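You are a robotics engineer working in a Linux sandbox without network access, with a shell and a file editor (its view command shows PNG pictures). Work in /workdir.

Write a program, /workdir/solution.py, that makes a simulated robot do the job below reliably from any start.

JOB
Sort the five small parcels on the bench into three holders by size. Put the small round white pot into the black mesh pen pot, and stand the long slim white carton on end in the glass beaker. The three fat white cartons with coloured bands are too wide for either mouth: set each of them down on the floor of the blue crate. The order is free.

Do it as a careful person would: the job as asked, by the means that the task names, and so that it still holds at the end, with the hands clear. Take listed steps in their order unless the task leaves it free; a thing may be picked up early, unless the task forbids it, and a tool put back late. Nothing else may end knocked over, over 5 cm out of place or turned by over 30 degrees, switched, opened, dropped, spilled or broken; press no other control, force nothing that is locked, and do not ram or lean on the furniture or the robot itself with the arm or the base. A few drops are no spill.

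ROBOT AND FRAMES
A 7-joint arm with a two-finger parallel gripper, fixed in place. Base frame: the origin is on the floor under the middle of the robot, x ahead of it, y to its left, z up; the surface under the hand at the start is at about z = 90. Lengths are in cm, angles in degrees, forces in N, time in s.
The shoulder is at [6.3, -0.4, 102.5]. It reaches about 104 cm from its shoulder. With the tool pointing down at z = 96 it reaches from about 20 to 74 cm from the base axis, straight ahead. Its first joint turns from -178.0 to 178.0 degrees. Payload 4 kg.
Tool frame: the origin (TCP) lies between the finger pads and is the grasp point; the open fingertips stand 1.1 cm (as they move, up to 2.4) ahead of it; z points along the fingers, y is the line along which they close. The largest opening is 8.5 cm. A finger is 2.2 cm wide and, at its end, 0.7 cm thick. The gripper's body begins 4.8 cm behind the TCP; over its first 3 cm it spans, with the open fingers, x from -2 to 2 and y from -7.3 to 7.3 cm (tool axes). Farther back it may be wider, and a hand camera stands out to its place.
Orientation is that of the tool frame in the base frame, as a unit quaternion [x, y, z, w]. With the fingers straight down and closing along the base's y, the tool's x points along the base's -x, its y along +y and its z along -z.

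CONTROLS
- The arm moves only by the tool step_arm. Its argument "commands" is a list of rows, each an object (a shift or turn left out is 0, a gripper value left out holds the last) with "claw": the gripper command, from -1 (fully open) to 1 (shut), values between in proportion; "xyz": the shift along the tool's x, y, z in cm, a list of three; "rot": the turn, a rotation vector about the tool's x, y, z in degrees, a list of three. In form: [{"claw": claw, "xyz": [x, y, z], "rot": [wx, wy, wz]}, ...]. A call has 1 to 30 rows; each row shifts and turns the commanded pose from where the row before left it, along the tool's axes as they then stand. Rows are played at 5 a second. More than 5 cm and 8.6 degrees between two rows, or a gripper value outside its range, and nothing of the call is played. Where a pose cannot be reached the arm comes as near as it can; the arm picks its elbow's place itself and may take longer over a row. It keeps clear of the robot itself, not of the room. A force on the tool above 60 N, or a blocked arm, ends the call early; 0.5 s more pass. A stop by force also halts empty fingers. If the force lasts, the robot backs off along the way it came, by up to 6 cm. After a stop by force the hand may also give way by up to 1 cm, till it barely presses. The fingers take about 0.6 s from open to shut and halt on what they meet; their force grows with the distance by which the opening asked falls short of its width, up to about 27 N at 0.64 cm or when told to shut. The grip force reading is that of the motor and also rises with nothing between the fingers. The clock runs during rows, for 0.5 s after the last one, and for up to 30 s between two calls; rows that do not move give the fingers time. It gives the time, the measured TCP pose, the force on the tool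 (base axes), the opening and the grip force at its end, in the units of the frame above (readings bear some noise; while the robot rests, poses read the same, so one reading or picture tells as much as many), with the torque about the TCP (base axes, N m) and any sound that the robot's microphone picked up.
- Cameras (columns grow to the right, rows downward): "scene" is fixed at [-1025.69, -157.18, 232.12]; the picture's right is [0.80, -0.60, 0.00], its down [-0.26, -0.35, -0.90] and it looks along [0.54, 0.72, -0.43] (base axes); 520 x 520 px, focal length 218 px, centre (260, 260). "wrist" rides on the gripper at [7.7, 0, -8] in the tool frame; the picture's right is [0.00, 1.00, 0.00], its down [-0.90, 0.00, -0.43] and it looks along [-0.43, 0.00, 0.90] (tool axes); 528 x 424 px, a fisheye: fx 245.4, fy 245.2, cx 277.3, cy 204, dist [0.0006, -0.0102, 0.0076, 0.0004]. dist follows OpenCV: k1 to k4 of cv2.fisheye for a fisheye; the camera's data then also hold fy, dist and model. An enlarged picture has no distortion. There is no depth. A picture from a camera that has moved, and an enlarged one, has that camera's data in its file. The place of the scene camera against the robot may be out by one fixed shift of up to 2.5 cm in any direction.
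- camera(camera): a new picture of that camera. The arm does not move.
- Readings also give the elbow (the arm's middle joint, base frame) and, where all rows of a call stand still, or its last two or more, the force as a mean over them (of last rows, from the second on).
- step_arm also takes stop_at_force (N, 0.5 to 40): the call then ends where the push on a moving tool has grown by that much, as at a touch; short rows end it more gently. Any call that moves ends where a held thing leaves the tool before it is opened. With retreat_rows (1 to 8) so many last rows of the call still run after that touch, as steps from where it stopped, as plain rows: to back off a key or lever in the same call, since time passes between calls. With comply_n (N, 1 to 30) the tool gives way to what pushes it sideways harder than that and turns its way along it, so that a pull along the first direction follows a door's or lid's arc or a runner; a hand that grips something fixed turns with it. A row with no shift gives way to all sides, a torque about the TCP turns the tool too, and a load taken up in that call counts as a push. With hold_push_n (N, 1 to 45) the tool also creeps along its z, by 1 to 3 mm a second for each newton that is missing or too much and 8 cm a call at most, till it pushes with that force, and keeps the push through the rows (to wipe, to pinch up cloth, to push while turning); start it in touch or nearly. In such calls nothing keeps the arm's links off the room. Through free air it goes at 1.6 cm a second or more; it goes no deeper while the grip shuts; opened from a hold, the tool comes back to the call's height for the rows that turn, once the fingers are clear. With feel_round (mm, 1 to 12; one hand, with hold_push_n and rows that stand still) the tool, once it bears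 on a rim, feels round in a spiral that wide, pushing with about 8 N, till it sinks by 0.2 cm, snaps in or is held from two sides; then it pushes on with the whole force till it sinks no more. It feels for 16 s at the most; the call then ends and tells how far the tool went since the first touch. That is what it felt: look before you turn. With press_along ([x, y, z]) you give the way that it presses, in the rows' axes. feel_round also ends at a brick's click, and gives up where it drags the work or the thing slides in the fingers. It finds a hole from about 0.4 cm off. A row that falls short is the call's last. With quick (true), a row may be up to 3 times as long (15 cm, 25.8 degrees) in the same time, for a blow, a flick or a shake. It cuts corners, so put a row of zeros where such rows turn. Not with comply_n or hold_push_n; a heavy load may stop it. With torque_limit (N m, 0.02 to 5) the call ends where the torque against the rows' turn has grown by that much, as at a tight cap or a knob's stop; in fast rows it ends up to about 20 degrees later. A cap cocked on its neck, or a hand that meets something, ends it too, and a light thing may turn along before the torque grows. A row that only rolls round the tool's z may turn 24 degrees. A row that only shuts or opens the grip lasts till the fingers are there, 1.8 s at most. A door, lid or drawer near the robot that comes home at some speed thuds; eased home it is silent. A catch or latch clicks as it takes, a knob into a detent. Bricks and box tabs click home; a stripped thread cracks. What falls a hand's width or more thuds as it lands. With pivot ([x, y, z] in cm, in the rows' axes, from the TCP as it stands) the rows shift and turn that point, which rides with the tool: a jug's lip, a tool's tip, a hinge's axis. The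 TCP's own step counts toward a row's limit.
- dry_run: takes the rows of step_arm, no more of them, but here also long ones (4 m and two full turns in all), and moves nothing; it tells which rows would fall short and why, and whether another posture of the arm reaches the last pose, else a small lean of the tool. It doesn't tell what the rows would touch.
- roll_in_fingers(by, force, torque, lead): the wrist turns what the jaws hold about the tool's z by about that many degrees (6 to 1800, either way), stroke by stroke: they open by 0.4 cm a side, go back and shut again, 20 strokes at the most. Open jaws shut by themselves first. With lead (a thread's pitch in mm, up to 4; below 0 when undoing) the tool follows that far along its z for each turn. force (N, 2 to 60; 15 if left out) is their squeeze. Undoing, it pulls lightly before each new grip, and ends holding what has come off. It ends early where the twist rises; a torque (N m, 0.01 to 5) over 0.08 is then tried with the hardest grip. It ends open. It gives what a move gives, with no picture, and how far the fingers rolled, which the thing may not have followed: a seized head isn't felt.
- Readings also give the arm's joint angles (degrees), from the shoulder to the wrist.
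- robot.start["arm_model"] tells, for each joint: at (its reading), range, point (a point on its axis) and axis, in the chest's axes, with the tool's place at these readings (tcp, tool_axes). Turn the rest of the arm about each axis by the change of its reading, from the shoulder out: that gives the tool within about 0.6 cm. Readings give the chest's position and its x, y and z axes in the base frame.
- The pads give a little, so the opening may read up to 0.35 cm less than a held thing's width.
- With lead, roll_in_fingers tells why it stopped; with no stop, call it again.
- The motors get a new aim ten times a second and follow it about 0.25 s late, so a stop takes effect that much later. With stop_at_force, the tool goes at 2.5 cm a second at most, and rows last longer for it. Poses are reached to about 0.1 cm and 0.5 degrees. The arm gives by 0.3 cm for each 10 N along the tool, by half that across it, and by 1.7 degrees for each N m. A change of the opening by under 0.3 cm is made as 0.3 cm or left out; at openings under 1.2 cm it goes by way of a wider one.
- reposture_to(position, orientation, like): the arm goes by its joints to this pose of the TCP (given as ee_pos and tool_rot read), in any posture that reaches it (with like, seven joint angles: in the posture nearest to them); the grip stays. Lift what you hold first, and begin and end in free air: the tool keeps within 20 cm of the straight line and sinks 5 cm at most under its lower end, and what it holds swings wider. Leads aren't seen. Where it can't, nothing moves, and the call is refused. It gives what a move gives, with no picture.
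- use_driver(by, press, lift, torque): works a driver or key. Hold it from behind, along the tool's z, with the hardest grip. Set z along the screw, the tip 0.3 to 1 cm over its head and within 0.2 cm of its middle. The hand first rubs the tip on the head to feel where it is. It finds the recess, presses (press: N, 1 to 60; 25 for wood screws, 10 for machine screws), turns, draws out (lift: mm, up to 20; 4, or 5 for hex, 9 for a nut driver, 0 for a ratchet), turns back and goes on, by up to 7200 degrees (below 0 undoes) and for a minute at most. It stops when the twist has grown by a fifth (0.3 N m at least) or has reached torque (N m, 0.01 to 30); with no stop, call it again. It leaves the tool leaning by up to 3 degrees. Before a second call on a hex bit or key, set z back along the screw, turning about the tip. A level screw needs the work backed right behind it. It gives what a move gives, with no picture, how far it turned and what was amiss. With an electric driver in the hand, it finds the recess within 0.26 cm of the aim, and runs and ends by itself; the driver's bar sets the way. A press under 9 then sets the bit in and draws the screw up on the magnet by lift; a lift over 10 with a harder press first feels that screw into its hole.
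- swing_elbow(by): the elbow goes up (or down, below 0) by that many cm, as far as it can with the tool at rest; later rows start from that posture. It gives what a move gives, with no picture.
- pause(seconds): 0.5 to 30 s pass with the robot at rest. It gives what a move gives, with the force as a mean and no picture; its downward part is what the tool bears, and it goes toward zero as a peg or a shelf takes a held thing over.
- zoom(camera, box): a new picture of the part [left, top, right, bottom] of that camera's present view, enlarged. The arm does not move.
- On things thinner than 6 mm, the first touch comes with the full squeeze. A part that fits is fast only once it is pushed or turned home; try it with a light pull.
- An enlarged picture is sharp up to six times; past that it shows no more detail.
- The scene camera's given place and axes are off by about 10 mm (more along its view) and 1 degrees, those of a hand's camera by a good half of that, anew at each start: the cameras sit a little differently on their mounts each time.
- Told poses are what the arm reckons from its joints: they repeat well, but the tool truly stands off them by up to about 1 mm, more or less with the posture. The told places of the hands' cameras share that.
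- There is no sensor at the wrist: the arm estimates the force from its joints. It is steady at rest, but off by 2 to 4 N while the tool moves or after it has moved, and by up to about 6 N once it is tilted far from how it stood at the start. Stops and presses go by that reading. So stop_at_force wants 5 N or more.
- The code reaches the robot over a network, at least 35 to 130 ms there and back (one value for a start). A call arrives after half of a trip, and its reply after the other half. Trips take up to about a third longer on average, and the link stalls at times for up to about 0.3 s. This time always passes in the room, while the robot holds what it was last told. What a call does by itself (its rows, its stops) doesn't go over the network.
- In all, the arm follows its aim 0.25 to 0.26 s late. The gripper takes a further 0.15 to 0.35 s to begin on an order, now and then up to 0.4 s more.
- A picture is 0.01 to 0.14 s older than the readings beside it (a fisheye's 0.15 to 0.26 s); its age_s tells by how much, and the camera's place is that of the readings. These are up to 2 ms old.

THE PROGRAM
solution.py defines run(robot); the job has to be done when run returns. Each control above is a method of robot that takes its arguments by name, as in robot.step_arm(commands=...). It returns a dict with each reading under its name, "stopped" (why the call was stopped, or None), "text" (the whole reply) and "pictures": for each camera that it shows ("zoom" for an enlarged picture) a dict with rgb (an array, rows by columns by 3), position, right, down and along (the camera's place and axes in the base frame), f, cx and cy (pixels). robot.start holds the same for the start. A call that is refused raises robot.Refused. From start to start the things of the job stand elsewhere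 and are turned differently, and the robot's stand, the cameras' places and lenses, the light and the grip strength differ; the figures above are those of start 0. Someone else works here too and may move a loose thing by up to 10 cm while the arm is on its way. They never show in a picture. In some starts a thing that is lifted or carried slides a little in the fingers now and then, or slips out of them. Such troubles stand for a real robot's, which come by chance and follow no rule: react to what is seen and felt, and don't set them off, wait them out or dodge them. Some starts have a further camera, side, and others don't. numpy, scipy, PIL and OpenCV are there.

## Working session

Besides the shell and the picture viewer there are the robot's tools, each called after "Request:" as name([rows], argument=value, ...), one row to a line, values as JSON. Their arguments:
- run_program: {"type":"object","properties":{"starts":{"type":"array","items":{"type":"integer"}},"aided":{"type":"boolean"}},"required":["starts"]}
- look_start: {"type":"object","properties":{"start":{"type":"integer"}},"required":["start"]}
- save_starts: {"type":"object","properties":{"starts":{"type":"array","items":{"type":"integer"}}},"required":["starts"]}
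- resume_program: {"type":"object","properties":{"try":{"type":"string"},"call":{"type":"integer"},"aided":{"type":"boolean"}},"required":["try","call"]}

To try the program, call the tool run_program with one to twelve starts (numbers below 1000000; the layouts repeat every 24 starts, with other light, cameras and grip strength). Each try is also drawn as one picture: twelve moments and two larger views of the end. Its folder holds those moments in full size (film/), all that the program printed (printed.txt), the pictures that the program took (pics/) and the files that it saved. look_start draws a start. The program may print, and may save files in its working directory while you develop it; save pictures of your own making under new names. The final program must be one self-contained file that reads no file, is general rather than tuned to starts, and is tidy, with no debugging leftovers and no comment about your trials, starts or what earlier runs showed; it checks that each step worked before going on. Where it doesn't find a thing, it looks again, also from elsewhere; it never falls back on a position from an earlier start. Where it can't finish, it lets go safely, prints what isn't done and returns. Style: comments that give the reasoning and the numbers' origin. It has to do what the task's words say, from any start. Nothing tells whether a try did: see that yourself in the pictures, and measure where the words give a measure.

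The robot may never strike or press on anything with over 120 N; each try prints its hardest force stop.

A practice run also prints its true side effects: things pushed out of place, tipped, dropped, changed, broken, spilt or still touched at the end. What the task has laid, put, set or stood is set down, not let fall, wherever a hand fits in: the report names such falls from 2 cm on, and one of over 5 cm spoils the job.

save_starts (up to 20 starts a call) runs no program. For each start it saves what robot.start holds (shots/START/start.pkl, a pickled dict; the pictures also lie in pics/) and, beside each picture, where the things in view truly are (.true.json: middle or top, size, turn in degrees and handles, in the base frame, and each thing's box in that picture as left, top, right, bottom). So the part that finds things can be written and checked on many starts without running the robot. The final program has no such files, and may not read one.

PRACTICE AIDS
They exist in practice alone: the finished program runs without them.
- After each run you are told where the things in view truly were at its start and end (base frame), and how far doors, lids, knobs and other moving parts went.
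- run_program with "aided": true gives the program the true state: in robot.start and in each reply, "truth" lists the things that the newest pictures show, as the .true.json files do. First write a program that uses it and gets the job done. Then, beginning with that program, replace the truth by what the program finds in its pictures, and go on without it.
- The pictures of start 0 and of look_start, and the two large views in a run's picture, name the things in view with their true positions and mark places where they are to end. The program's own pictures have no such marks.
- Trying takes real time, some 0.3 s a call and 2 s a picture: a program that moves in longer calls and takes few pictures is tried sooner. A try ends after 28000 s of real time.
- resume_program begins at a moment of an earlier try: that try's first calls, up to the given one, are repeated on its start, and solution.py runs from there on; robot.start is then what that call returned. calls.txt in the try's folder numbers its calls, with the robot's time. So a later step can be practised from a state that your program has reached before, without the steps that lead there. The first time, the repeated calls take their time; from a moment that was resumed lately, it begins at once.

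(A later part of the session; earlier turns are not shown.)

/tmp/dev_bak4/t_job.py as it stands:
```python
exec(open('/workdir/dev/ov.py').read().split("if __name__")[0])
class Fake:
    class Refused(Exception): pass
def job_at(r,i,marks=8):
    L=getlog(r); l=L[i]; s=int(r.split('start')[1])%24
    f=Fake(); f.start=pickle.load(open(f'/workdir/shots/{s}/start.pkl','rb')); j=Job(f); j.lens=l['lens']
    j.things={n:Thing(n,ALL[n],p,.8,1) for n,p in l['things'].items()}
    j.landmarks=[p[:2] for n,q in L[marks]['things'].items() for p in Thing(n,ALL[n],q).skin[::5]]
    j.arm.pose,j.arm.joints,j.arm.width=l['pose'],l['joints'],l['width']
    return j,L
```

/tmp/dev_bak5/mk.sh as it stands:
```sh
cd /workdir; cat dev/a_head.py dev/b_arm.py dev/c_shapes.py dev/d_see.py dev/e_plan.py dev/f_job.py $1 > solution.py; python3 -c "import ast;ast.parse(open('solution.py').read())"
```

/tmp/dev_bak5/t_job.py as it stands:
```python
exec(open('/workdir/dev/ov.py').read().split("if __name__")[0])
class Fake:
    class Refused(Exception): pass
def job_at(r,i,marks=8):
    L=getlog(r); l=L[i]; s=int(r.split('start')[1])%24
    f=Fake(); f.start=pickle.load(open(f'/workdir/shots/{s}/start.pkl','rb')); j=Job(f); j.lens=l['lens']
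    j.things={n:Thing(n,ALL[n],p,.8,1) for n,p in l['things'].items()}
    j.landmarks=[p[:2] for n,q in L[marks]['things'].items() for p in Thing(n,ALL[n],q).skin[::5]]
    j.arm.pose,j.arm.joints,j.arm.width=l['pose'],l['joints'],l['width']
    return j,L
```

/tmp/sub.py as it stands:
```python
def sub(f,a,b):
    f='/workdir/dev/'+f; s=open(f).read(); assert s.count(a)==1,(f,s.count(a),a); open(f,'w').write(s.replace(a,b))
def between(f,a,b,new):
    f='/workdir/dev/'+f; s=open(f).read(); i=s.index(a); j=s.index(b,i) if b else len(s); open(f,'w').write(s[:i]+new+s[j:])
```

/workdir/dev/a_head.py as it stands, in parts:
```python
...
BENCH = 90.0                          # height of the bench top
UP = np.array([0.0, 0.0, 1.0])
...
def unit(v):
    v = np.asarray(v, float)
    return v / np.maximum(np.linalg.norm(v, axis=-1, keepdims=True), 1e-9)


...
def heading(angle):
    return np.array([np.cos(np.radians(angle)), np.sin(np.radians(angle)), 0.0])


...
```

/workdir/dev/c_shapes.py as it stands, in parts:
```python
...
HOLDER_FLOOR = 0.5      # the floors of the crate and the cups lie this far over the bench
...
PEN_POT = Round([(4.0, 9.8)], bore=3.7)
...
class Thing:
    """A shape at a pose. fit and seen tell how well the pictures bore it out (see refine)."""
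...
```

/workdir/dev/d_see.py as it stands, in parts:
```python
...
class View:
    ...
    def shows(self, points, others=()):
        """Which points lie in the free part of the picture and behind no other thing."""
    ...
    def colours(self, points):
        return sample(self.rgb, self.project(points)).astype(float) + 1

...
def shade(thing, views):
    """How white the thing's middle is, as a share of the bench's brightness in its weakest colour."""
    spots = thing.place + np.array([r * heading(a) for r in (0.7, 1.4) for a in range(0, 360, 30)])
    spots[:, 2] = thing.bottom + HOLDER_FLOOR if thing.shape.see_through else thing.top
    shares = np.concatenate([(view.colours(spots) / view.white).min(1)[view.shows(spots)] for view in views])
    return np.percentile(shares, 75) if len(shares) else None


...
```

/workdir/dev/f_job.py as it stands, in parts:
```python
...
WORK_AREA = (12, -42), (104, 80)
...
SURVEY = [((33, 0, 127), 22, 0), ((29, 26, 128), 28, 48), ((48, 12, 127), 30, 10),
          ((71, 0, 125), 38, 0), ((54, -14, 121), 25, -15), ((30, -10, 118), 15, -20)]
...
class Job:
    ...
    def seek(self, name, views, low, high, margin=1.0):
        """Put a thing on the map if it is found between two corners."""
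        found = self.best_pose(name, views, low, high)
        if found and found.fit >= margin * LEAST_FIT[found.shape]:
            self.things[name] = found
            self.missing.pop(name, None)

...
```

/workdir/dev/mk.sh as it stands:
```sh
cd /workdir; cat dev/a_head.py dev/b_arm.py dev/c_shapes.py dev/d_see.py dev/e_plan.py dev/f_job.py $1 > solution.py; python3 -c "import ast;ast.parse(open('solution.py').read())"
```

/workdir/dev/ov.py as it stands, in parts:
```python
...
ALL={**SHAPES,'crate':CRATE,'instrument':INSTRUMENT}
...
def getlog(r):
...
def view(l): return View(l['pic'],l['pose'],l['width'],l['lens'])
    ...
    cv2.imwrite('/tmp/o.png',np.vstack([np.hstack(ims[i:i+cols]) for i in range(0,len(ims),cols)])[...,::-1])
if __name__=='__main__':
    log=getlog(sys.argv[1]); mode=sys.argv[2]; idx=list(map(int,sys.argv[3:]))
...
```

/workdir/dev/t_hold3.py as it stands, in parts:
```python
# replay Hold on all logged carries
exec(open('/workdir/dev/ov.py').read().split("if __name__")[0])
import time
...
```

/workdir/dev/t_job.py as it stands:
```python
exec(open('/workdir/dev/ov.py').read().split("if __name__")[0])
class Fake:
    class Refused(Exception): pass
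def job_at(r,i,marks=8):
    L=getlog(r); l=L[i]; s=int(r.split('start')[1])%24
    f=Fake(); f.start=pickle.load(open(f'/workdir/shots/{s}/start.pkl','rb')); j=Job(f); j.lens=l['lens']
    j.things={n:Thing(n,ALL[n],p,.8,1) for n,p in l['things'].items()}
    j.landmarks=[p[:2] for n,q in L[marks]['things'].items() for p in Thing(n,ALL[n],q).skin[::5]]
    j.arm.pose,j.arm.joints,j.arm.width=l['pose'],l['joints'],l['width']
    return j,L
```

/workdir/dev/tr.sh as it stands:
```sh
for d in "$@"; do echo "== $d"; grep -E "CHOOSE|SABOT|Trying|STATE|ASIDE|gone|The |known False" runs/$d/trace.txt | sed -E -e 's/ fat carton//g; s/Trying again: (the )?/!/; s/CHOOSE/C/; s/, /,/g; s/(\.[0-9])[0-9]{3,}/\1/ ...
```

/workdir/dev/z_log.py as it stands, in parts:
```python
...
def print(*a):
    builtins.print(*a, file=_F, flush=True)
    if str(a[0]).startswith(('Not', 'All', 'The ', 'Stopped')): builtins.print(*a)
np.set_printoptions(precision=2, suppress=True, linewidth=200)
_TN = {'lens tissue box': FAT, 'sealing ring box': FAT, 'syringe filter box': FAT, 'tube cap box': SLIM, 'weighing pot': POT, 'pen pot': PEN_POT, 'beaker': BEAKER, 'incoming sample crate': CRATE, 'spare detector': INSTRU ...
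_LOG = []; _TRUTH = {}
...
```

```bash
cd /workdir; sed -n 1,330p dev/d_see.py
```

```text
# ---------------------------------------------------------------- pictures

def sample(image, uv):
    """Bilinear lookup at pixel places of any array shape; zero outside the image."""
    flat = uv.reshape(-1, 2).astype(np.float32)
    rows = np.resize(flat, (len(flat) // 1000 + 1, 1000, 2))     # remap takes no very long sides
    values = cv2.remap(image, rows, None, cv2.INTER_LINEAR).reshape(-1, *image.shape[2:])
    return values[:len(flat)].reshape(uv.shape[:-1] + image.shape[2:])


def correlate(image, kernel):
    return cv2.filter2D(image, -1, kernel, borderType=cv2.BORDER_CONSTANT)


def edge_field(rgb, valid):
    """Edge strength and direction as (cos 2a, sin 2a) of the normal, whatever the contrast.

    White lies on white here, so faint edges must count as much as strong ones: the gradient is
    scaled by its own neighbourhood, down to the picture's grain. Soft shadows are filtered out.
    """
    r, g, b = cv2.split(np.log(rgb.astype(np.float32) + 8))
    xx = xy = yy = 0
    for channel in ((r + g + b) / 3, r - g, (r + g) / 2 - b):
        gy, gx = np.gradient(cv2.GaussianBlur(channel, (0, 0), 0.8) - cv2.GaussianBlur(channel, (0, 0), 3))
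        xx, xy, yy = xx + gx * gx, xy + gx * gy, yy + gy * gy
    power = xx + yy
    scale = 0.6 * power + 0.4 * cv2.GaussianBlur(power, (0, 0), 2) + 3 * np.median(power[valid]) + 1e-6
    return np.dstack([xx - yy, 2 * xy]) * (valid / scale)[..., None].astype(np.float32)


def told_lens(picture, tool):
    """The wrist camera's pose in the tool frame, as the robot tells it."""
    axes = np.column_stack([picture["right"], picture["down"], picture["along"]])
    return compose(inverse(tool), (Rotation.from_matrix(axes).as_matrix(), np.array(picture["position"])))


class View:
    """A wrist picture, the camera's pose, and the part that the hand and its load leave free.

    The camera's pose is reckoned from the tool's, so that sight and hand share every error of the arm.
    """

    def __init__(self, picture, tool, width, lens, load=None):
        self.rgb, self.tool = picture["rgb"], tool
        self.focus = np.array([picture["f"], picture["fy"]])
        self.centre = np.array([picture["cx"], picture["cy"]]) - 0.5    # pixel centres are whole numbers here
        self.dist = np.append(1, picture["dist"])
        self.width, self.load = width, load
        self.remount(lens)

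    def remount(self, lens):
        self.R, self.eye = compose(self.tool, lens)

    def imagined_at(self, tool):
        """This view as if the hand stood elsewhere, to tell what it would show from there."""
        view = copy.copy(self)
        view.free = self.free
        view.R, view.eye = compose(compose(tool, inverse(self.tool)), (self.R, self.eye))
        return view

    def project(self, points):
        c = (points - self.eye) @ self.R
        radius = np.maximum(np.hypot(c[..., 0], c[..., 1]), 1e-9)
        angle = np.arctan2(radius, c[..., 2])
        stretch = np.polyval(self.dist[::-1], np.minimum(angle, 1.3) ** 2)
        return c[..., :2] * (angle * stretch / radius)[..., None] * self.focus + self.centre

    def rays(self, uv):
        m = (uv - self.centre) / self.focus
        angle = radius = np.maximum(np.hypot(*m.T), 1e-9)
        for _ in range(4):
            angle = radius / np.polyval(self.dist[::-1], angle ** 2)
        return np.column_stack([m * (np.sin(angle) / radius)[:, None], np.cos(angle)]) @ self.R.T

    def free(self):
        mask = np.zeros(self.rgb.shape[:2], np.uint8)
        # The fisheye's image circle ends about 63 degrees off its axis.
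        cv2.circle(mask, self.centre.astype(int).tolist(), int(1.05 * self.focus[0]), 1, -1)
        mask[:3] = mask[-3:] = mask[:, :3] = mask[:, -3:] = 0
        centres, radii = hand_balls(round(self.width, 1))
        ahead = (centres[:, 2] > -9) & (centres[:, 0] < 3)
        centres, radii = carry(self.tool, centres[ahead]), radii[ahead]
        sizes = self.focus[0] * radii / np.linalg.norm(centres - self.eye, axis=1)
        for uv, size in zip(self.project(centres), sizes):
            cv2.circle(mask, uv.round().astype(int).tolist(), int(size + 6), 0, -1)
        if self.load:
            hull = cv2.convexHull(self.project(self.load.skin).astype(np.int32))
            cv2.fillPoly(mask, [hull], 0)
            cv2.polylines(mask, [hull], True, 0, 14)
        return mask.astype(np.float32)

    def edges(self):
        return edge_field(self.rgb, self.free > 0)

    def relief(self):
        """The picture's fine pattern, free of its lighting: sharp, and blurred for a wide search."""
        grey = np.log(self.rgb.mean(2, dtype=np.float32) + 8)
        return [cv2.GaussianBlur(grey, (0, 0), a) - cv2.GaussianBlur(grey, (0, 0), b) for a, b in ((0.8, 3), (2.2, 6))]

    def features(self):
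        """Places and unit codes of the small SIFT features; large ones lie too loosely."""
        sift = cv2.SIFT_create(contrastThreshold=0.015, enable_precise_upscale=True)
        mask = cv2.erode(self.free.astype(np.uint8), np.ones((9, 9), np.uint8))
        points, codes = sift.detectAndCompute(cv2.cvtColor(self.rgb, cv2.COLOR_RGB2GRAY), mask)
        small = [i for i, point in enumerate(points) if point.size < 9]
        if not small:
            return np.zeros((0, 2)), np.zeros((0, 128))
        return np.array([points[i].pt for i in small]), np.sqrt(codes[small] / codes[small].sum(1, keepdims=True))

    def shows(self, points, others=()):
        """Which points lie in the free part of the picture and behind no other thing."""
        seen = sample(self.free, self.project(points)) > 0.9
        for other in others:
            if not other.shape.see_through:
                # The steps along the line of sight must not skip the crate's thin wall.
                steps = np.arange(1.0, 13, 0.6) if other.shape is CRATE else np.arange(1.0, 25, 1.5)
                steps = np.minimum(steps[:, None], np.linalg.norm(self.eye - points, axis=1))
                seen &= other.distance(points + unit(self.eye - points) * steps[..., None]).min(0) > 0
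        return seen

    def colours(self, points):
        return sample(self.rgb, self.project(points)).astype(float) + 1

    def white(self):
        """The bench's colour: the bench fills most of each view and is the brightest large thing in it."""
        pixels = self.rgb[self.free > 0][::7]
        order = np.argsort(pixels.sum(1))
        return pixels[order[int(0.7 * len(order)):int(0.9 * len(order))]].mean(0) + 1


def match(codes_a, codes_b, apart):
    """Index pairs of features that are clearly each other's best match, among those not marked apart."""
    if min(apart.shape) < 2:
        return np.zeros((2, 0), int)
    unlike = 2 - 2 * codes_a @ codes_b.T + apart
    best, ranked = unlike.argmin(1), np.sort(unlike, 1)
    sure = (ranked[:, 0] < np.minimum(0.6 * ranked[:, 1], 0.2)) & (unlike.argmin(0)[best] == np.arange(len(best)))
    return np.nonzero(sure)[0], best[sure]


def calibrate(views, told):
    """The camera's true pose in the tool frame, and how many matched features bear it out.

    Each feature that two pictures share gives two rays, and these only meet if that pose is right.
    """
    def lens(error):
        return turn(error[:3]) @ told[0], told[1] + error[3:]

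    def spots(view):
        rays = view.rays(view.features[0])
        return view.eye + rays * ((BENCH + 5 - view.eye[2]) / np.minimum(rays[:, 2], -0.1))[:, None]

    pairs = []
    for a, b in itertools.combinations(views, 2):
        if np.linalg.norm(a.eye - b.eye) > 5:
            # Only features whose rays come near each other at the parcels' height may match.
            i, j = match(a.features[1], b.features[1], np.linalg.norm(spots(a)[:, None] - spots(b), axis=2) > 10)
            pairs.append((a, b, a.features[0][i], b.features[0][j]))

    def misses(error):
        """By how many pixels the rays miss each other; the last six terms keep the error small."""
        for view in views:
            view.remount(lens(error))
        terms = []
        for a, b, uv_a, uv_b in pairs:
            base, ray_a, ray_b = unit(b.eye - a.eye), a.rays(uv_a), b.rays(uv_b)
            n_a, n_b = np.cross(base, ray_a), np.cross(base, ray_b)
            terms.append(a.focus[0] * (n_a * ray_b).sum(1) / np.sqrt((n_a ** 2 + n_b ** 2).sum(1)))
        return np.concatenate(terms + [0.3 * error])

    error = np.zeros(6)
    for tolerance in (4, 1.5, 0.5):
        error = least_squares(misses, error, loss="cauchy", f_scale=tolerance).x
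    return lens(error), int((np.abs(misses(error)[:-6]) < 1).sum())


# ---------------------------------------------------------------- finding things

# Halfway between the fit of a thing in its true place and that of chance edges.
LEAST_FIT = {FAT: 0.45, SLIM: 0.48, POT: 0.36, PEN_POT: 0.5, BEAKER: 0.36, CRATE: 0.4, INSTRUMENT: 0.4}


def visible_edges(thing, view, others=()):
    """Points on the thing's edges that a view shows, their directions, and the share of all that face it."""
    eye = carry(inverse(thing.pose), view.eye)
    points, along = thing.shape.edges(eye)
    if not thing.shape.see_through:
        sight = points + unit(eye - points) * np.array([0.4, 1, 2, 4])[:, None, None]
        facing = thing.shape.distance(sight).min(0) > -0.01
        points, along = points[facing], along[facing]
    points, along = carry(thing.pose, points), along @ thing.pose[0].T
    # An edge that runs toward the eye is short in the picture and counts for less.
    weights = np.linalg.norm(np.cross(along, unit(points - view.eye)), axis=1)
    seen = view.shows(points, others)
    return points[seen], along[seen], weights[seen] / weights.sum()


def edge_support(view, points, along, weights, offsets):
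    """For each offset of some edge points, how strongly the picture has edges there that run the same way."""
    if not len(points):
        return np.zeros(len(offsets))
    d = unit(view.project(points + 0.1 * along) - view.project(points))
    normal = np.column_stack([d[:, 1] ** 2 - d[:, 0] ** 2, -2 * d[:, 0] * d[:, 1]])
    field = sample(view.edges, view.project(points + offsets[:, None]))
    return np.einsum("opc,pc->o", field, normal * weights[:, None])


def refine(thing, views, others=(), reach=0.6, swing=6.0, axis=UP):
    """Slide the thing across an axis, and turn it about it, till its edges lie on the pictures' edges.

    Returns the thing at the best pose within reach and swing. Its fit is the mean edge strength
    (near 1 on crisp edges, near 0 on none), and seen is how many whole views' worth showed it.
    """
    across = unit(np.cross(axis, np.eye(3)[np.argmin(np.abs(axis))]))
    plane = np.array([across, np.cross(axis, across)])
    if thing.shape.is_round and abs(thing.pose[0][:, 2] @ axis) > 0.99:
        swing = 0.0
    shift_step, turn_step = max(0.15, reach / 20), min(2.0, 12 / thing.shape.half.max())
    shifts, turns = int(reach / shift_step), int(swing / turn_step)
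    fit = seen = 0.0
    for _ in range(5):
        offsets = shift_step * np.array(list(itertools.product(range(-shifts, shifts + 1), repeat=2))) @ plane
        rotations = np.array([turn(axis * turn_step * k) for k in range(-turns, turns + 1)])
        scores, seen = np.zeros((len(rotations), len(offsets))), 0.0
        for view in views:
            points, along, weights = visible_edges(thing, view, others)
            if weights.sum() > 0.25:
                for k, R in enumerate(rotations):
                    turned = (points - thing.place) @ R.T + thing.place
                    scores[k] += edge_support(view, turned, along @ R.T, weights, offsets)
                seen += weights.sum()
        if not seen:
            break
        k, o = np.unravel_index(scores.argmax(), scores.shape)
        thing, fit = thing.at((rotations[k] @ thing.pose[0], thing.place + offsets[o])), scores[k, o] / seen
        shift_step, turn_step, shifts, turns = shift_step * 0.6, turn_step * 0.6, 1, min(turns, 1)
    return Thing(thing.name, thing.shape, thing.pose, fit if seen else 0.0, seen)


class Plan:
    """A level grid over part of the bench, onto which pictures are laid at a chosen height."""

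    def __init__(self, low, high, step):
        self.step = step
        x, y = np.meshgrid(np.arange(low[0], high[0], step), np.arange(low[1], high[1], step))
        self.points = np.dstack([x, y, 0 * x])

    def laid(self, views, height):
        """Each view's colours on the grid, and where it shows the grid steeply enough to trust."""
        points = self.points + height * UP
        for view in views:
            uv = view.project(points)
            valid = (sample(view.free, uv) > 0.9) & (unit(view.eye - points)[..., 2] > 0.55)
            if valid.sum() > 100:
                yield view, sample(view.rgb, uv), valid

    def peaks(self, scores, apart, count):
        """Grid indices of the highest scores that lie some way apart."""
        top = (scores == ndimage.maximum_filter(scores, int(apart / self.step) | 1)) & (scores > 0)
        return sorted(zip(*np.nonzero(top)), key=lambda index: -scores[index])[:count]


def candidates(thing, views, low, high, count):
    """Likely poses of a thing that rests as given, by its outline seen from above.

    Laid on the level of that outline, all pictures show it at one place, while edges at
    other heights fall apart.
    """
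    plan = Plan(low, high, 0.2)
    R, centre = thing.pose
    points, along = thing.shape.edges(R.T @ UP * 500)
    points, along = points @ R.T, along @ R.T
    if thing.rolls:       # a lying pot has no level top: its flanks and the upper halves of its rings stand for one
        level, outline = 0.6, (points[:, 2] > -0.1) & (np.abs(along[:, 2]) < 0.9)
    else:
        level = points[:, 2].max()
        outline = (points[:, 2] > level - 0.8) & (np.abs(along[:, 2]) < 0.1)
    field, cover = np.zeros(plan.points.shape[:2] + (2,), np.float32), 0.0
    for _, rgb, valid in plan.laid(views, centre[2] + level):
        field += edge_field(rgb, valid)
        cover = cover + valid
    field /= np.float32(np.maximum(cover, 1) + 0.5)[..., None]
    size = int(np.abs(points).max() * 1.5 / plan.step) + 2

    def response(part, yaw):
        """For each place on the grid, how well a part of the outline lies on edges that run its way."""
        uv = (points[part] @ turn(yaw * UP).T)[:, :2] / plan.step + size
        angle = 2 * (np.arctan2(along[part, 1], along[part, 0]) + np.radians(yaw))
        kernel = np.zeros((2 * size + 1, 2 * size + 1, 2), np.float32)
        np.add.at(kernel, tuple(uv.round().astype(int).T[::-1]), -np.column_stack([np.cos(angle), np.sin(angle)]))
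        return (correlate(field[..., 0], kernel[..., 0]) + correlate(field[..., 1], kernel[..., 1])).clip(0)

    # The edges along and across both have to be there, or any long, straight edge would score well.
    lengthwise = np.abs(along[:, 0]) > np.abs(along[:, 1])
    yaws = range(0, 360, 5) if thing.rolls or not thing.shape.is_round else [0]
    scores = np.array([response(outline & lengthwise, yaw) * response(outline & ~lengthwise, yaw) for yaw in yaws])
    return [thing.at((turn(yaws[scores[(slice(None), *index)].argmax()] * UP) @ R, plan.points[index] + centre[2] * UP))
            for index in plan.peaks(scores.max(0), 2.0, count)]


def find_large(thing, views, level, matches, sides):
    """Place the crate or the instrument by its colour at a level, then by its edges.

    matches(colours) tells the thing's colour; sides are those on which bare surroundings can be seen.
    """
    plan = Plan((0, -20), (125, 95), 0.5)
    hits = cover = 0
    for view, rgb, valid in plan.laid(views, level):
        hits, cover = hits + (matches(rgb / view.white) & valid), cover + valid
    vote = np.where(hits > 0.8 * cover, 1, np.where(cover > 0, -1, 0)).astype(np.float32)
    span = np.arange(-32, 32.1, plan.step)
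    found = []
    for yaw in sorted(range(-21, 22, 7), key=abs):
        local = np.dstack(np.meshgrid(span, span)) @ turn(yaw * UP)[:2, :2]
        excess = np.abs(local) - thing.shape.half[:2]
        beyond = np.any([(local @ side > thing.shape.half[:2] @ np.abs(side)) for side in sides], axis=0)
        kernel = np.where(excess.max(2) < 0, 1.0, -1.0 * (beyond & (excess.max(2) < 4))).astype(np.float32)
        scores = correlate(vote, kernel)
        index = np.unravel_index(scores.argmax(), scores.shape)
        rough = thing.at((turn(yaw * UP), plan.points[index] + thing.place[2] * UP))
        found.append(refine(refine(rough, views, reach=5, swing=3.5), views, swing=1.5))
        if found[-1].fit > 0.6:       # no wrong pose fits this well
            break
```

```bash
cd /workdir; sed -n 330,590p dev/d_see.py
```

```text
            break
    return max(found, key=lambda t: t.fit)


def resting(name, shape, tilt=(0, 0, 0), floor=BENCH):
    """A thing on a floor, tipped by a rotation vector, at no particular place."""
    R = turn(tilt)
    return Thing(name, shape, (R, (floor + shape.extent(R)[2]) * UP))


def find_crate(views):
    def blue(c):
        return (c[..., 2] > 1.7 * c[..., 0]) & (c[..., 2] > 0.15)
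    return find_large(resting("crate", CRATE), views, BENCH + 7, blue, [(1, 0), (-1, 0), (0, 1), (0, -1)])


def find_instrument(views):
    def dark(c):
        return (c[..., 2] < 0.6) & (c[..., 2] < 1.7 * c[..., 0])     # its yellow label too
    # Just over the crate's rim; the instrument hides the bench behind it and to its left.
    instrument = resting("instrument", INSTRUMENT, floor=BENCH + INSTRUMENT_FEET)
    return find_large(instrument, views, BENCH + 7.5, dark, [(-1, 0), (0, -1)])


def shade(thing, views):
    """How white the thing's middle is, as a share of the bench's brightness in its weakest colour."""
    spots = thing.place + np.array([r * heading(a) for r in (0.7, 1.4) for a in range(0, 360, 30)])
    spots[:, 2] = thing.bottom + HOLDER_FLOOR if thing.shape.see_through else thing.top
    shares = np.concatenate([(view.colours(spots) / view.white).min(1)[view.shows(spots)] for view in views])
    return np.percentile(shares, 75) if len(shares) else None


def believable(thing, views, others):
    """Whether enough of its edges fit well enough, the place is free, and the shade is right."""
    # Chance edges can fit very well in one view, but hardly in two.
    if thing.fit < LEAST_FIT[thing.shape] or thing.seen < min(1.2, 0.4 * len(views)):
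        return False
    if any(overlap(thing, other) for other in others):
        return False
    brightness = None if thing.askew else shade(thing, views)
    return brightness is None or (brightness < 0.45) == (thing.shape is PEN_POT)


def overlap(a, b, depth=0.6):
    """Whether two things claim the same room to some depth; a cup claims its inside too."""
    if (a.shape.see_through or b.shape.see_through) and np.linalg.norm((a.place - b.place)[:2]) < 5.5:
        return True
    return any(one.distance(two.skin if two.shape is CRATE else np.vstack([two.skin, two.place])).min() < -depth
               for one, two in ((a, b), (b, a)))


def inside(thing, holder):
    local = carry(inverse(holder.pose), thing.place)
    return bool((np.abs(local[:2]) < holder.shape.half[:2]).all())


def on_floor(thing, others):
    """The thing at the height of what it rests on: the bench, or a holder's floor."""
    held = any(inside(thing, other) for other in others if other.shape in (CRATE, PEN_POT, BEAKER))
    return thing.at(lifted(thing.pose, BENCH + held * HOLDER_FLOOR - thing.bottom))


def search(kinds, views, others, low, high):
    """Believable poses between two corners, best first, for a thing that rests in one of some ways."""
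    found = []
    for kind in kinds:
        # A rough pose may reach some way into a neighbour that the true one only touches.
        likely = (c for c in candidates(kind, views, low, high, 60)
                  if not any(overlap(c, other, 1.3) for other in others))
        found += [refine(on_floor(c, others), views, others, reach=0.45, swing=4) for c in itertools.islice(likely, 8)]
    return sorted((c for c in found if believable(c, views, others)), key=lambda c: -c.fit)


def printed_points(views):
    """Places in the room of the features that two views share."""
    points = [np.zeros((0, 3))]
    for a, b in itertools.combinations(views, 2):
        base, rays_a, rays_b = b.eye - a.eye, a.rays(a.features[0]), b.rays(b.features[0])
        if np.linalg.norm(base) > 5:
            # Only features whose rays meet, to within two pixels, may match.
            i, j = match(a.features[1], b.features[1], a.focus[0] * np.abs(unit(np.cross(base, rays_a)) @ rays_b.T) > 2)
            across = np.cross(rays_a[i], rays_b[j])
            depths = (np.cross(base, rays_b[j]) * across).sum(1) / np.maximum((across ** 2).sum(1), 1e-9)
            points.append(a.eye + rays_a[i] * depths[:, None])
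    return np.concatenate(points)


def patches(points, count):
    """The planes (middle, upward normal) of some flat patches, each no larger than a carton's face."""
    random = np.random.default_rng(0)
    for _ in range(count):
        if len(points) < 6:
            return
        a, b, c = points[random.integers(len(points), size=(3, 3000))]
        normals, offsets = np.cross(b - a, c - a), points - (a + b + c)[:, None] / 3
        on = (np.abs(np.einsum("tpc,tc->tp", offsets, unit(normals))) < 0.15) & (np.linalg.norm(offsets, axis=2) < 5)
        on = on[np.argmax(on.sum(1) * (np.linalg.norm(normals, axis=1) > 1))]
        if on.sum() >= 5:
            normal = np.linalg.svd(points[on] - points[on].mean(0))[2][2]
            yield points[on].mean(0), normal
        points = points[~on]


def settle(thing, views, others):
    """Refine a pose in all six ways, by turns about each of the thing's axes."""
    for reach, swing in ((0.6, 8), (0.3, 4), (0.15, 2)):
        for axis in (2, 1, 0):
            thing = refine(thing, views, others, reach, swing, thing.pose[0][:, axis])
    return thing


def search_askew(kinds, views, others, low, high):
    """As search, for a carton that leans on something or lies on it.

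    Its print gives the plane of a face. With the whole scene turned till that plane is level,
    the carton can be sought by its outline as if it rested flat.
    """
    points = printed_points(views)
    # The highest print is that of a carton lying on another, or on a cup: 21 over the bench at most.
    points = points[((points > [*low[:2], BENCH + 1]) & (points < [*high[:2], BENCH + 21])).all(1)]
    for other in others:
        points = points[other.distance(points) > (1.5 if other.shape is INSTRUMENT else 0.5)]
    found = []
    for middle, normal in patches(points, 3):
        normal = normal * np.sign(sum(unit(view.eye - middle) @ normal for view in views))
        R = Rotation.align_vectors(UP, normal)[0].as_matrix()
        for kind in kinds:
            level = R, kind.top * UP - R @ middle
            turned = [view.imagined_at(compose(level, view.tool)) for view in views]
            for c in candidates(kind, turned, (-12, -12), (12, 12), 3):
                if np.hypot(*c.place[:2]) < 5:
                    found.append(refine(c.at(compose(inverse(level), c.pose)), views, others, 0.45, 4, normal))
    found = [settle(c, views, others) for c in sorted(found, key=lambda c: -c.fit)[:4]]
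    return sorted((c for c in found if c.bottom > BENCH - 0.5 and believable(c, views, others)), key=lambda c: -c.fit)


def ink(pose, views, others):
    """How well a fat carton's bands lie on ink: about 0.2 for each view if they do, -0.12 on bare card.

    A band runs along one edge of the top, and along the upper edges of the two wide sides. It is
    compared with the card just beside it, since the sides grow much darker toward their foot.
    """
    x, y, z = np.eye(3)
    total = 0.0
    for view, (normal, edge) in itertools.product(views, ((z, y), (y, z), (-y, z))):
        rim = (normal + edge + np.outer(np.linspace(-0.8, 0.8, 9), x)) * FAT.half
        band, *beside = (carry(pose, rim - inset * edge) for inset in (0.7, 1.5, 1.9, 2.4))
        facing = unit(view.eye - band[4]) @ pose[0] @ normal
        if facing > 0.15 and (seen := view.shows(band, others)).sum() > 4:
            card = np.percentile(view.colours(np.vstack(beside)), 85, axis=0)
            # A band takes over half of the light in some colour, bare card none.
            total += 0.6 * facing * (np.mean(1 - (view.colours(band[seen]) / card).min(1).clip(0, 1)) - 0.25)
    return total


def the_right_way_up(carton, views, others):
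    """Of the eight poses in which a fat carton has much the same outline, the one that edges and bands favour."""
    quarter = carton.at((carton.pose[0] @ turn([0, 90, 0]), carton.place))
    quarter = settle(quarter, views, others) if carton.askew else refine(on_floor(quarter, others), views, others)
    flips = [turn(180 * axis) for axis in np.vstack([np.zeros(3), np.eye(3)])]
    options = [c.at((c.pose[0] @ flip, c.place)) for c in (carton, quarter) for flip in flips]
    return max(options, key=lambda c: c.fit + ink(c.pose, views, others))


# ---------------------------------------------------------------- watching the load

class Hold:
    """How a load sits in the fingers, between which it can slide (x, z) and swing (about y).

    The load is followed by its edges and by its print as it looked in an earlier view. Edges
    alone would not do, since the camera sees the slim carton end on.
    """

    def __init__(self, load, view, others):
        self.first = self.load = load
        self.pad = np.array([0, 0, fingertip(view.width) - 0.7])      # the middle of the pads' touch
        self.motion, self.known = np.zeros(3), True
        self.memorise(view, others)

    def memorise(self, view, others):
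        """Note the look of the print at some hundred inked points on the load."""
        load, self.shades = self.load, None
        if load.shape is POT:
            return
        face = np.zeros(view.free.shape, np.uint8)
        cv2.fillPoly(face, [cv2.convexHull(view.project(carry(view.tool, load.skin)).astype(np.int32))], 1)
        face = cv2.erode(face * (view.free > 0), np.ones((9, 9), np.uint8))
        uv = np.argwhere((face > 0) & (ndimage.maximum_filter(np.abs(view.relief[0]), 5) > 0.12))[:, ::-1]
        uv = uv[np.linspace(0, len(uv) - 1, min(len(uv), 800)).astype(int)].astype(float)
        # Each pixel's ray is walked until it meets the load.
        rays = view.rays(uv) @ view.tool[0]
        points = np.tile(carry(inverse(view.tool), view.eye), (len(uv), 1))
        for _ in range(30):
            points += rays * load.distance(points)[:, None].clip(0, 5)
        marks = carry(inverse(load.pose), points)
        # The faces across x are blank, and a neighbour may hide part of the others.
        on = (load.distance(points) < 0.02) & (np.abs(marks[:, 0]) < load.shape.half[0] - 0.2)
        sight = np.linspace(carry(view.tool, points), view.eye, 30)
        for other in others:
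            on &= other.distance(sight).min(0) > 0.4
        if on.sum() > 250:
            self.marks, self.shades = marks[on], [sample(relief, uv[on]) for relief in view.relief]

    def moved(self, motion):
        R = turn([0, motion[2], 0])
        return self.first.at(compose((R, self.pad - R @ self.pad + [motion[0], 0, motion[1]]), self.first.pose))

    def scores(self, view, motion, slides, blurred):
        """Edge fit and likeness of the print (each up to about 1) for slides from a motion."""
        held = self.moved(motion)
        held = held.at(compose(view.tool, held.pose))
        offsets = slides @ view.tool[0].T[[0, 2]]
        points, along, weights = visible_edges(held, view)
        fit = edge_support(view, points, along, weights, offsets) / max(weights.sum(), 0.6)
        if not self.shades:
            return fit, fit
        step = 3 if blurred else 1
        marks = carry(held.pose, self.marks[::step])
        uv = view.project(marks + offsets[:, None])
        shown = sample(view.free, uv) * (held.distance(marks + unit(view.eye - marks)) > 0.1)
        a, b = self.shades[blurred][::step] * shown, sample(view.relief[blurred], uv) * shown
        return fit, (a * b).sum(1) / np.sqrt((a * a).sum(1) * (b * b).sum(1) + 1e-3) * np.minimum(1, 2 * shown.mean(1))

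    def search(self, view, centre, counts, steps, edges, blurred=False):
        """For each swing on a grid round a motion, the best slide: (score, likeness, fit, motion), best first."""
        slides = steps[0] * np.array(list(itertools.product(range(-counts[0], counts[0] + 1), repeat=2)))
        found, up = [], view.tool[0][2]
        for swing in steps[1] * np.arange(-counts[1], counts[1] + 1):
            motion = centre + [0, 0, swing]
            motions = motion + np.pad(slides, ((0, 0), (0, 1)))
            fit, likeness = self.scores(view, motion, slides, blurred)
            # Of motions that look alike, the one nearest to the last counts most; an outline tells less than print.
            doubt = np.abs(motions - self.motion) @ [0.025, 0.025, 0.001] * (1 if self.shades else 13)
            # It is the load's weight that moves it, so it hardly ever ends higher than it was.
            rise = (self.moved(motion).place - self.load.place) @ up + slides @ up[[0, 2]]
            scores = likeness + edges * fit - np.minimum(doubt, 0.2) - 0.4 * np.maximum(rise - 0.5, 0)
            best = scores.argmax()
            found.append((scores[best], likeness[best], fit[best], motions[best]))
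        return sorted(found, key=lambda entry: -entry[0])

    def settle(self, view, motion, edges):
        for steps in ((0.12, 3), (0.06, 1.5), (0.03, 0.75)):
            best = self.search(view, motion, (2, 2), steps, edges)[0]
            motion = best[3]
        return best

    def update(self, view, others):
        """Bring the load's pose up to date; known tells whether the picture bore any pose out."""
        # While the print looks as it did, it is the finer gauge. After a wide swing the edges count as much.
        _, likeness, fit, motion = self.settle(view, self.motion, 0.1)
        if likeness < (0.75 if self.shades else 0.4):
            rough = self.search(view, np.array([0, 1.0, 0]), (14, 18), (0.2, 5), 1.0, blurred=True)
            starts = [self.motion] + [entry[3] for entry in rough if self.moved(entry[3]).distance(self.pad) < 0.8][:6]
            settled = [self.settle(view, start, 1.0) for start in starts]
            _, likeness, fit, motion = max(settled, key=lambda entry: entry[0])
        self.known = bool(likeness + fit > 0.7 or likeness > 0.6)
        if self.known:
            self.motion, self.load = motion, self.moved(motion)
            if self.shades and likeness < 0.75:
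                self.memorise(view, others)
```

```bash
cd /workdir; export OMP_NUM_THREADS=1 OPENBLAS_NUM_THREADS=1; cat > /tmp/t3.py <<'E'
exec(open('/workdir/dev/ov.py').read().split("if __name__")[0])
import glob
def wall(thing,views,zs,pc):
    spots=thing.place*[1,1,0]+np.array([thing.shape.bore*heading(a)+(BENCH+z)*UP for z in zs for a in range(0,360,30)])
    sh=np.concatenate([(v.colours(spots)/v.white).min(1)[v.shows(spots)] for v in views])
    return np.percentile(sh,pc) if len(sh)>len(spots)*.5 else None
rows=collections.defaultdict(list)
runs=[r.split('/')[-2] for r in sorted(glob.glob('/workdir/runs/0[12]*/log.pkl'))]
runs=runs[::2]
print(len(runs))
for r in runs:
    L=getlog(r)
    for i,l in enumerate(L):
        if i%2 or l['load']: continue
        v=None
        for n,tn,pn in(('pen pot','pen pot','weighing pot'),('beaker','beaker','tube cap box')):
            if n in l['things'] and tn in l['truth'] and pn in l['truth']:
                t=Thing(n,ALL[n],l['things'][n])
                if np.linalg.norm(t.place-l['truth'][tn]['centre'])>.6: continue
                v=v or view(l)
                if unit(v.eye-t.place)[2]<.5: continue
                full=np.linalg.norm(np.subtract(l['truth'][pn]['centre'],l['truth'][tn]['centre'])[:2])<2
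                w=wall(t,[v],(1,3,5),(25,50,75)); w2=wall(t,[v],(6,7.5,9),(25,50,75)); s=shade(t,[v])
                if w is not None and w2 is not None and s is not None: rows[n,bool(full)].append([*w,*w2,s])
for k,v in rows.items():
    print(k,len(v)); print(np.percentile(v,[0,2,50,98,100],axis=0).round(2))
E
timeout 550 python3 /tmp/t3.py
```

```text
30
('pen pot', False) 94
[[0.08 0.11 0.21 0.1  0.16 0.23 0.09]
 [0.09 0.11 0.24 0.11 0.18 0.26 0.1 ]
 [0.16 0.21 0.45 0.25 0.46 0.62 0.22]
 [0.25 0.32 0.64 0.47 0.65 0.87 0.3 ]
 [0.27 0.36 0.66 0.56 0.68 0.91 0.36]]
('pen pot', True) 119
[[0.09 0.18 0.26 0.15 0.21 0.27 0.26]
 [0.11 0.2  0.37 0.16 0.23 0.34 0.36]
 [0.18 0.32 0.5  0.34 0.48 0.61 0.52]
 [0.27 0.47 0.7  0.56 0.64 0.78 1.03]
 [0.46 0.61 0.77 0.6  0.67 0.83 1.08]]
('beaker', False) 120
[[0.49 0.59 0.67 0.54 0.6  0.67 0.67]
 [0.51 0.62 0.69 0.59 0.63 0.69 0.68]
 [0.64 0.75 0.8  0.71 0.77 0.84 0.82]
 [0.79 0.86 0.92 0.84 0.89 0.97 1.06]
 [0.89 0.95 0.99 0.9  0.94 0.98 1.23]]
('beaker', True) 102
[[0.37 0.44 0.6  0.54 0.64 0.7  0.52]
 [0.45 0.55 0.65 0.59 0.64 0.71 0.57]
 [0.56 0.66 0.74 0.68 0.74 0.81 0.77]
 [0.81 0.86 0.92 0.77 0.86 0.92 1.12]
 [0.86 0.89 0.93 0.85 0.86 0.96 1.13]]
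```

```bash
cd /workdir; export OMP_NUM_THREADS=1 OPENBLAS_NUM_THREADS=1; cat > /tmp/e2.py <<'E'
exec(open('/tmp/sub.py').read())
between('d_see.py','def shade(thing, views):','def believable','''def shade(thing, views):
    """How white the thing's middle is, as a share of the bench's brightness in its weakest colour.

    The pot may hide the pen pot's floor, so that is judged by the darker parts of its lower wall:
    they show at about 0.2, those of the beaker at 0.6.
    """
    level = thing.bottom + HOLDER_FLOOR if thing.shape.see_through else thing.top
    rings, part = [(0.7, level), (1.4, level)], 75
    if thing.shape is PEN_POT:
        rings, part = [(PEN_POT.bore, BENCH + height) for height in (1, 3, 5)], 25
    spots = thing.place * [1, 1, 0] + [r * heading(a) + z * UP for r, z in rings for a in range(0, 360, 30)]
    shares = np.concatenate([(view.colours(spots) / view.white).min(1)[view.shows(spots)] for view in views])
    return np.percentile(shares, part) if len(shares) else None


''')
E
python3 /tmp/e2.py; sh dev/mk.sh dev/z_log.py; cat dev/t_first.py; cat > /tmp/t4.py <<'E'
exec(open('/workdir/dev/t_job.py').read())
import glob,sys
# final survey (last six looks): find both occupied cups from nothing
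runs=[r.split('/')[-2] for r in sorted(glob.glob('/workdir/runs/0[12]*/log.pkl'))][int(sys.argv[1])::2]
for r in runs:
    L=getlog(r); l=L[-1]
    if 'pen pot' not in l['truth'] or np.abs(l['pose'][1]-SURVEY[-1][0]).max()>1: continue
    j,_=job_at(r,len(L)-1); views=[view(x) for x in L[-6:]]
    out=[]
    for drop in (['pen pot'],['beaker'],['pen pot','beaker']):
        j,_=job_at(r,len(L)-1)
        for n in drop: j.things.pop(n,None)
        for n in drop:
            j.seek(n,views,*WORK_AREA); t=j.things.get(n)
            out.append('MISS' if t is None else f"{np.linalg.norm(t.place-l['truth'][n]['centre']):.1f}/{t.fit:.2f}")
    print(r,out,flush=True)
E
(timeout 560 python3 /tmp/t4.py 0 > /tmp/o1.txt 2>&1 &  timeout 560 python3 /tmp/t4.py 1 > /tmp/o2.txt 2>&1; wait); cat /tmp/o1.txt /tmp/o2.txt | cut -c1-220
```

```text
exec(open('/workdir/dev/t_job.py').read())
TN = {'lens tissue box': FAT, 'sealing ring box': FAT, 'syringe filter box': FAT, 'tube cap box': SLIM, 'weighing pot': POT, 'pen pot': PEN_POT, 'beaker': BEAKER}
for d in sorted(glob.glob('/workdir/runs/01[35-9]_start*'))[int(sys.argv[1])::2]:
    r=d.split('/')[-1]; j,L=job_at(r,8); j.landmarks=[]; V=[View(l['pic'],l['pose'],l['width'],L[0]['lens']) for l in L[:8]]
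    for v in V: v.free; v.remount(j.lens)
    j.things={k:t for k,t in j.things.items() if k in('crate','instrument')}; out=''
    for n in SHAPES:
        j.seek(n,V,*WORK_AREA); t=j.things.get(n)
        e=t and min(np.linalg.norm(t.place-v['centre']) for k,v in L[7]['truth'].items() if TN.get(k) is t.shape)
        if not t or e>.4 or t.fit<1.25*LEAST_FIT[t.shape]: out+=f' {n} {t and (round(e,2),round(t.fit,2))}'
    print(r[4:],out,end=';',flush=True)
012_start0 ['0.5/0.61', '0.1/0.53', '0.5/0.61', '0.1/0.53']
012_start2 ['0.2/0.73', '0.1/0.62', '0.2/0.73', '0.1/0.62']
013_start12 ['0.3/0.79', '0.3/0.62', '0.3/0.79', '0.3/0.62']
013_start19 ['0.1/0.83', '0.1/0.57', '0.1/0.83', '0.1/0.57']
013_start4 ['0.2/0.84', '0.2/0.59', '0.2/0.84', '0.2/0.59']
013_start6 ['0.2/0.83', '0.3/0.63', '0.2/0.83', '0.3/0.63']
015_start10 ['0.1/0.81', '0.2/0.68', '0.1/0.81', '0.2/0.68']
015_start8 ['0.3/0.85', '0.3/0.59', '0.3/0.85', '0.3/0.59']
016_start16 ['0.1/0.84', '0.2/0.61', '0.1/0.84', '0.2/0.61']
016_start18 ['0.2/0.85', '0.1/0.62', '0.2/0.85', '0.1/0.62']
016_start34 ['0.2/0.84', '0.4/0.68', '0.2/0.84', '0.4/0.68']
017_start36 ['0.1/0.82', '0.3/0.54', '0.1/0.82', '0.3/0.54']
017_start39 ['0.2/0.81', '0.1/0.59', '0.2/0.81', '0.1/0.59']
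017_start45 ['0.1/0.87', '0.1/0.64', '0.1/0.87', '0.1/0.64']
017_start47 ['0.2/0.85', '0.3/0.67', '0.2/0.85', '0.3/0.67']
018_start48 ['0.1/0.83', '0.2/0.65', '0.1/0.83', '0.2/0.65']
018_start50 ['0.3/0.67', '0.4/0.60', '0.3/0.67', '0.4/0.60']
018_start54 ['0.2/0.81', '0.1/0.59', '0.2/0.81', '0.1/0.59']
019_start56 ['0.1/0.81', '0.1/0.67', '0.1/0.81', '0.1/0.67']
019_start58 ['0.1/0.80', '0.2/0.67', '0.1/0.80', '0.2/0.67']
019_start76 ['0.2/0.80', '0.2/0.53', '0.2/0.80', '0.2/0.53']
020_start79 ['0.0/0.80', '0.2/0.53', '0.0/0.80', '0.2/0.53']
024_start134 ['0.1/0.89', '0.2/0.65', '0.1/0.89', '0.2/0.65']
024_start60 ['0.1/0.84', '0.1/0.52', '0.1/0.84', '0.1/0.52']
024_start64 ['0.2/0.93', '0.2/0.68', '0.2/0.93', '0.2/0.68']
012_start1 ['0.1/0.84', '0.2/0.67', '0.1/0.84', '0.2/0.67']
012_start3 ['0.2/0.81', '0.2/0.61', '0.2/0.81', '0.2/0.61']
013_start15 ['0.0/0.83', '0.1/0.65', '0.0/0.83', '0.1/0.65']
013_start21 ['0.1/0.86', '0.1/0.55', '0.1/0.86', '0.1/0.55']
013_start7 ['0.3/0.81', '0.3/0.56', '0.3/0.81', '0.3/0.56']
015_start11 ['0.1/0.82', '0.1/0.59', '0.1/0.82', '0.1/0.59']
015_start14 ['0.1/0.82', '0.2/0.53', '0.1/0.82', '0.2/0.53']
015_start9 ['0.1/0.87', '0.1/0.56', '0.1/0.87', '0.1/0.56']
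016_start17 ['0.1/0.86', '0.1/0.67', '0.1/0.86', '0.1/0.67']
016_start20 ['0.3/0.79', '0.2/0.62', '0.3/0.79', '0.2/0.62']
016_start37 ['0.1/0.85', '0.1/0.59', '0.1/0.85', '0.1/0.59']
017_start38 ['0.1/0.84', '0.2/0.51', '0.1/0.84', '0.2/0.51']
017_start43 ['0.1/0.77', '0.2/0.52', '0.1/0.77', '0.2/0.52']
017_start46 ['0.2/0.83', '0.2/0.61', '0.2/0.83', '0.2/0.61']
017_start61 ['0.1/0.89', '0.0/0.65', '0.1/0.89', '0.0/0.65']
018_start49 ['0.1/0.83', '0.1/0.63', '0.1/0.83', '0.1/0.63']
018_start51 ['0.1/0.90', '0.2/0.68', '0.1/0.90', '0.2/0.68']
018_start53 ['0.1/0.83', '0.1/0.68', '0.1/0.83', '0.1/0.68']
019_start57 ['0.1/0.78', '0.2/0.60', '0.1/0.78', '0.2/0.60']
019_start75 ['0.1/0.77', '0.1/0.67', '0.1/0.77', '0.1/0.67']
019_start79 ['0.0/0.84', '0.2/0.53', '0.0/0.84', '0.2/0.53']
024_start105 ['0.2/0.84', '0.1/0.53', '0.2/0.84', '0.1/0.53']
024_start59 ['0.3/0.81', '0.2/0.59', '0.3/0.81', '0.2/0.59']
024_start62 ['0.2/0.89', '0.3/0.71', '0.2/0.89', '0.3/0.71']
025_start62 ['0.2/0.87', '21.7/0.65', '0.2/0.87', '0.3/0.60']
```

```bash
cd /workdir; export OMP_NUM_THREADS=1 OPENBLAS_NUM_THREADS=1; (timeout 560 python3 dev/t_first.py 0 > /tmp/o1.txt 2>&1 &  timeout 560 python3 dev/t_first.py 1 > /tmp/o2.txt 2>&1; wait); cat /tmp/o1.txt /tmp/o2.txt
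```

```text
start12 ;start19 ;start4 ;start6 ;start10 ;start13 ;start8 ;start16 ;start18 ;start34 ;start36 ;start39 ;start45 ;start47 ;start48 ;start50 ;start52 ;start54 ;start56 ;start58 ;start76 ;start15 ;start21 ;start5 ;start7  beaker (np.float64(0.43), np.float64(0.6));start11 ;start14 ;start9  third fat carton (np.float64(0.11), np.float64(0.55)) slim carton (np.float64(0.06), np.float64(0.56));start17 ;start20 ;start37 ;start38 ;start43 ;start46 ;start61 ;start49 ;start51 ;start53 ;start55 ;start57 ;start75 ;start79 ;
```

Request:
resume_program(try="024_start62", call=266, aided=true)

```text
start 62: the program ran to its end; ended at 774 s after 227 calls; force stops 0; side effects: none; picture: runs/026_start62/film.png
truly, at the start (base frame, cm): weighing pot middle [65.9, 4.8, 92.6], turned -86.0 degrees; pen pot middle [84.1, 7.3, 94.9], turned -2.0 degrees; tube cap box middle [58.3, -0.2, 92.0], turned 17.0 degrees; beaker middle [85.7, -13.6, 95.5], turned -103.0 degrees; sealing ring box middle [49.4, 24.3, 94.2], turned 159.0 degrees; incoming sample crate top [48.0, 48.7, 90.5], turned 0.0 degrees; lens tissue box middle [37.9, 21.2, 94.2], turned 161.0 degrees; syringe filter box middle [34.3, -14.3, 94.2], turned -63.0 degrees
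truly, at the end (base frame, cm): weighing pot middle [84.2, 8.0, 93.0], turned -76.0 degrees; pen pot middle [84.1, 7.8, 94.9], turned -4.0 degrees; tube cap box middle [85.2, -13.5, 95.4], turned 82.0 degrees; beaker middle [85.7, -13.6, 95.5], turned -103.0 degrees; sealing ring box middle [42.5, 48.7, 94.7], turned -89.0 degrees; lens tissue box middle [54.0, 38.8, 94.7], turned 180.0 degrees; syringe filter box middle [42.8, 38.5, 94.7], turned 92.0 degrees
Not done: pot
```

```bash
cd /workdir; sh dev/tr.sh 026_start62; grep -E "TRUTH|STOP" runs/026_start62/trace.txt | cut -c1-150; sh dev/mk.sh; python3 dev/lint.py; grep -c -E "SABOTAGE|harness|truth" solution.py; wc -l solution.py
```

```text
== 026_start62
C 0.1s ('first',[0,0,0,3.6,6,4.2],0.8,8.4,'holder')
C 0.1s ('second',[0,0,0,3.6,6,4.2],0.9,7.7,'holder')|STATE MISMATCH crate [48.25 49.58 93.45] 0 0.92 [48,48.7,93.5] 0
C 0.1s ('third',[0,0,0,3.6,6,4.2],1.2,7.7,'holder')|STATE MISMATCH crate [48.35 49.43 93.45] 0 0.43 [48,48.7,93.5] 0
C 0.3s ('DRAG','slim carton',array([-8.66,-5.  , 0.  ]))|STATE 9s []
C 0.3s ('slim carton',[36,0,0.8,2.1,4,2],4.5,6.4,'bench')
C 0.2s ('slim carton',[50,0,0.5,1.6,4,5],10.3,6.4,'holder')
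C 0.0s None
C 0.0s None|
      TRUTH tube cap box [86.3, -1.6, 92.0] -168.0 -> [78.1, -6.3, 92.0] tilt 0 [90.0, 94.0]
      TRUTH tube cap box [78.1, -6.3, 92.0] -168.0 -> [77.9, -6.4, 92.0] tilt 0 [90.0, 94.0]
      TRUTH tube cap box [85.5, -13.6, 97.7] 80.0 -> [85.2, -13.5, 95.4] tilt 90 [90.4, 100.4]
unused local edges eye
unread attrs set()
1876 lines; >120: 0
0
1875 solution.py
```

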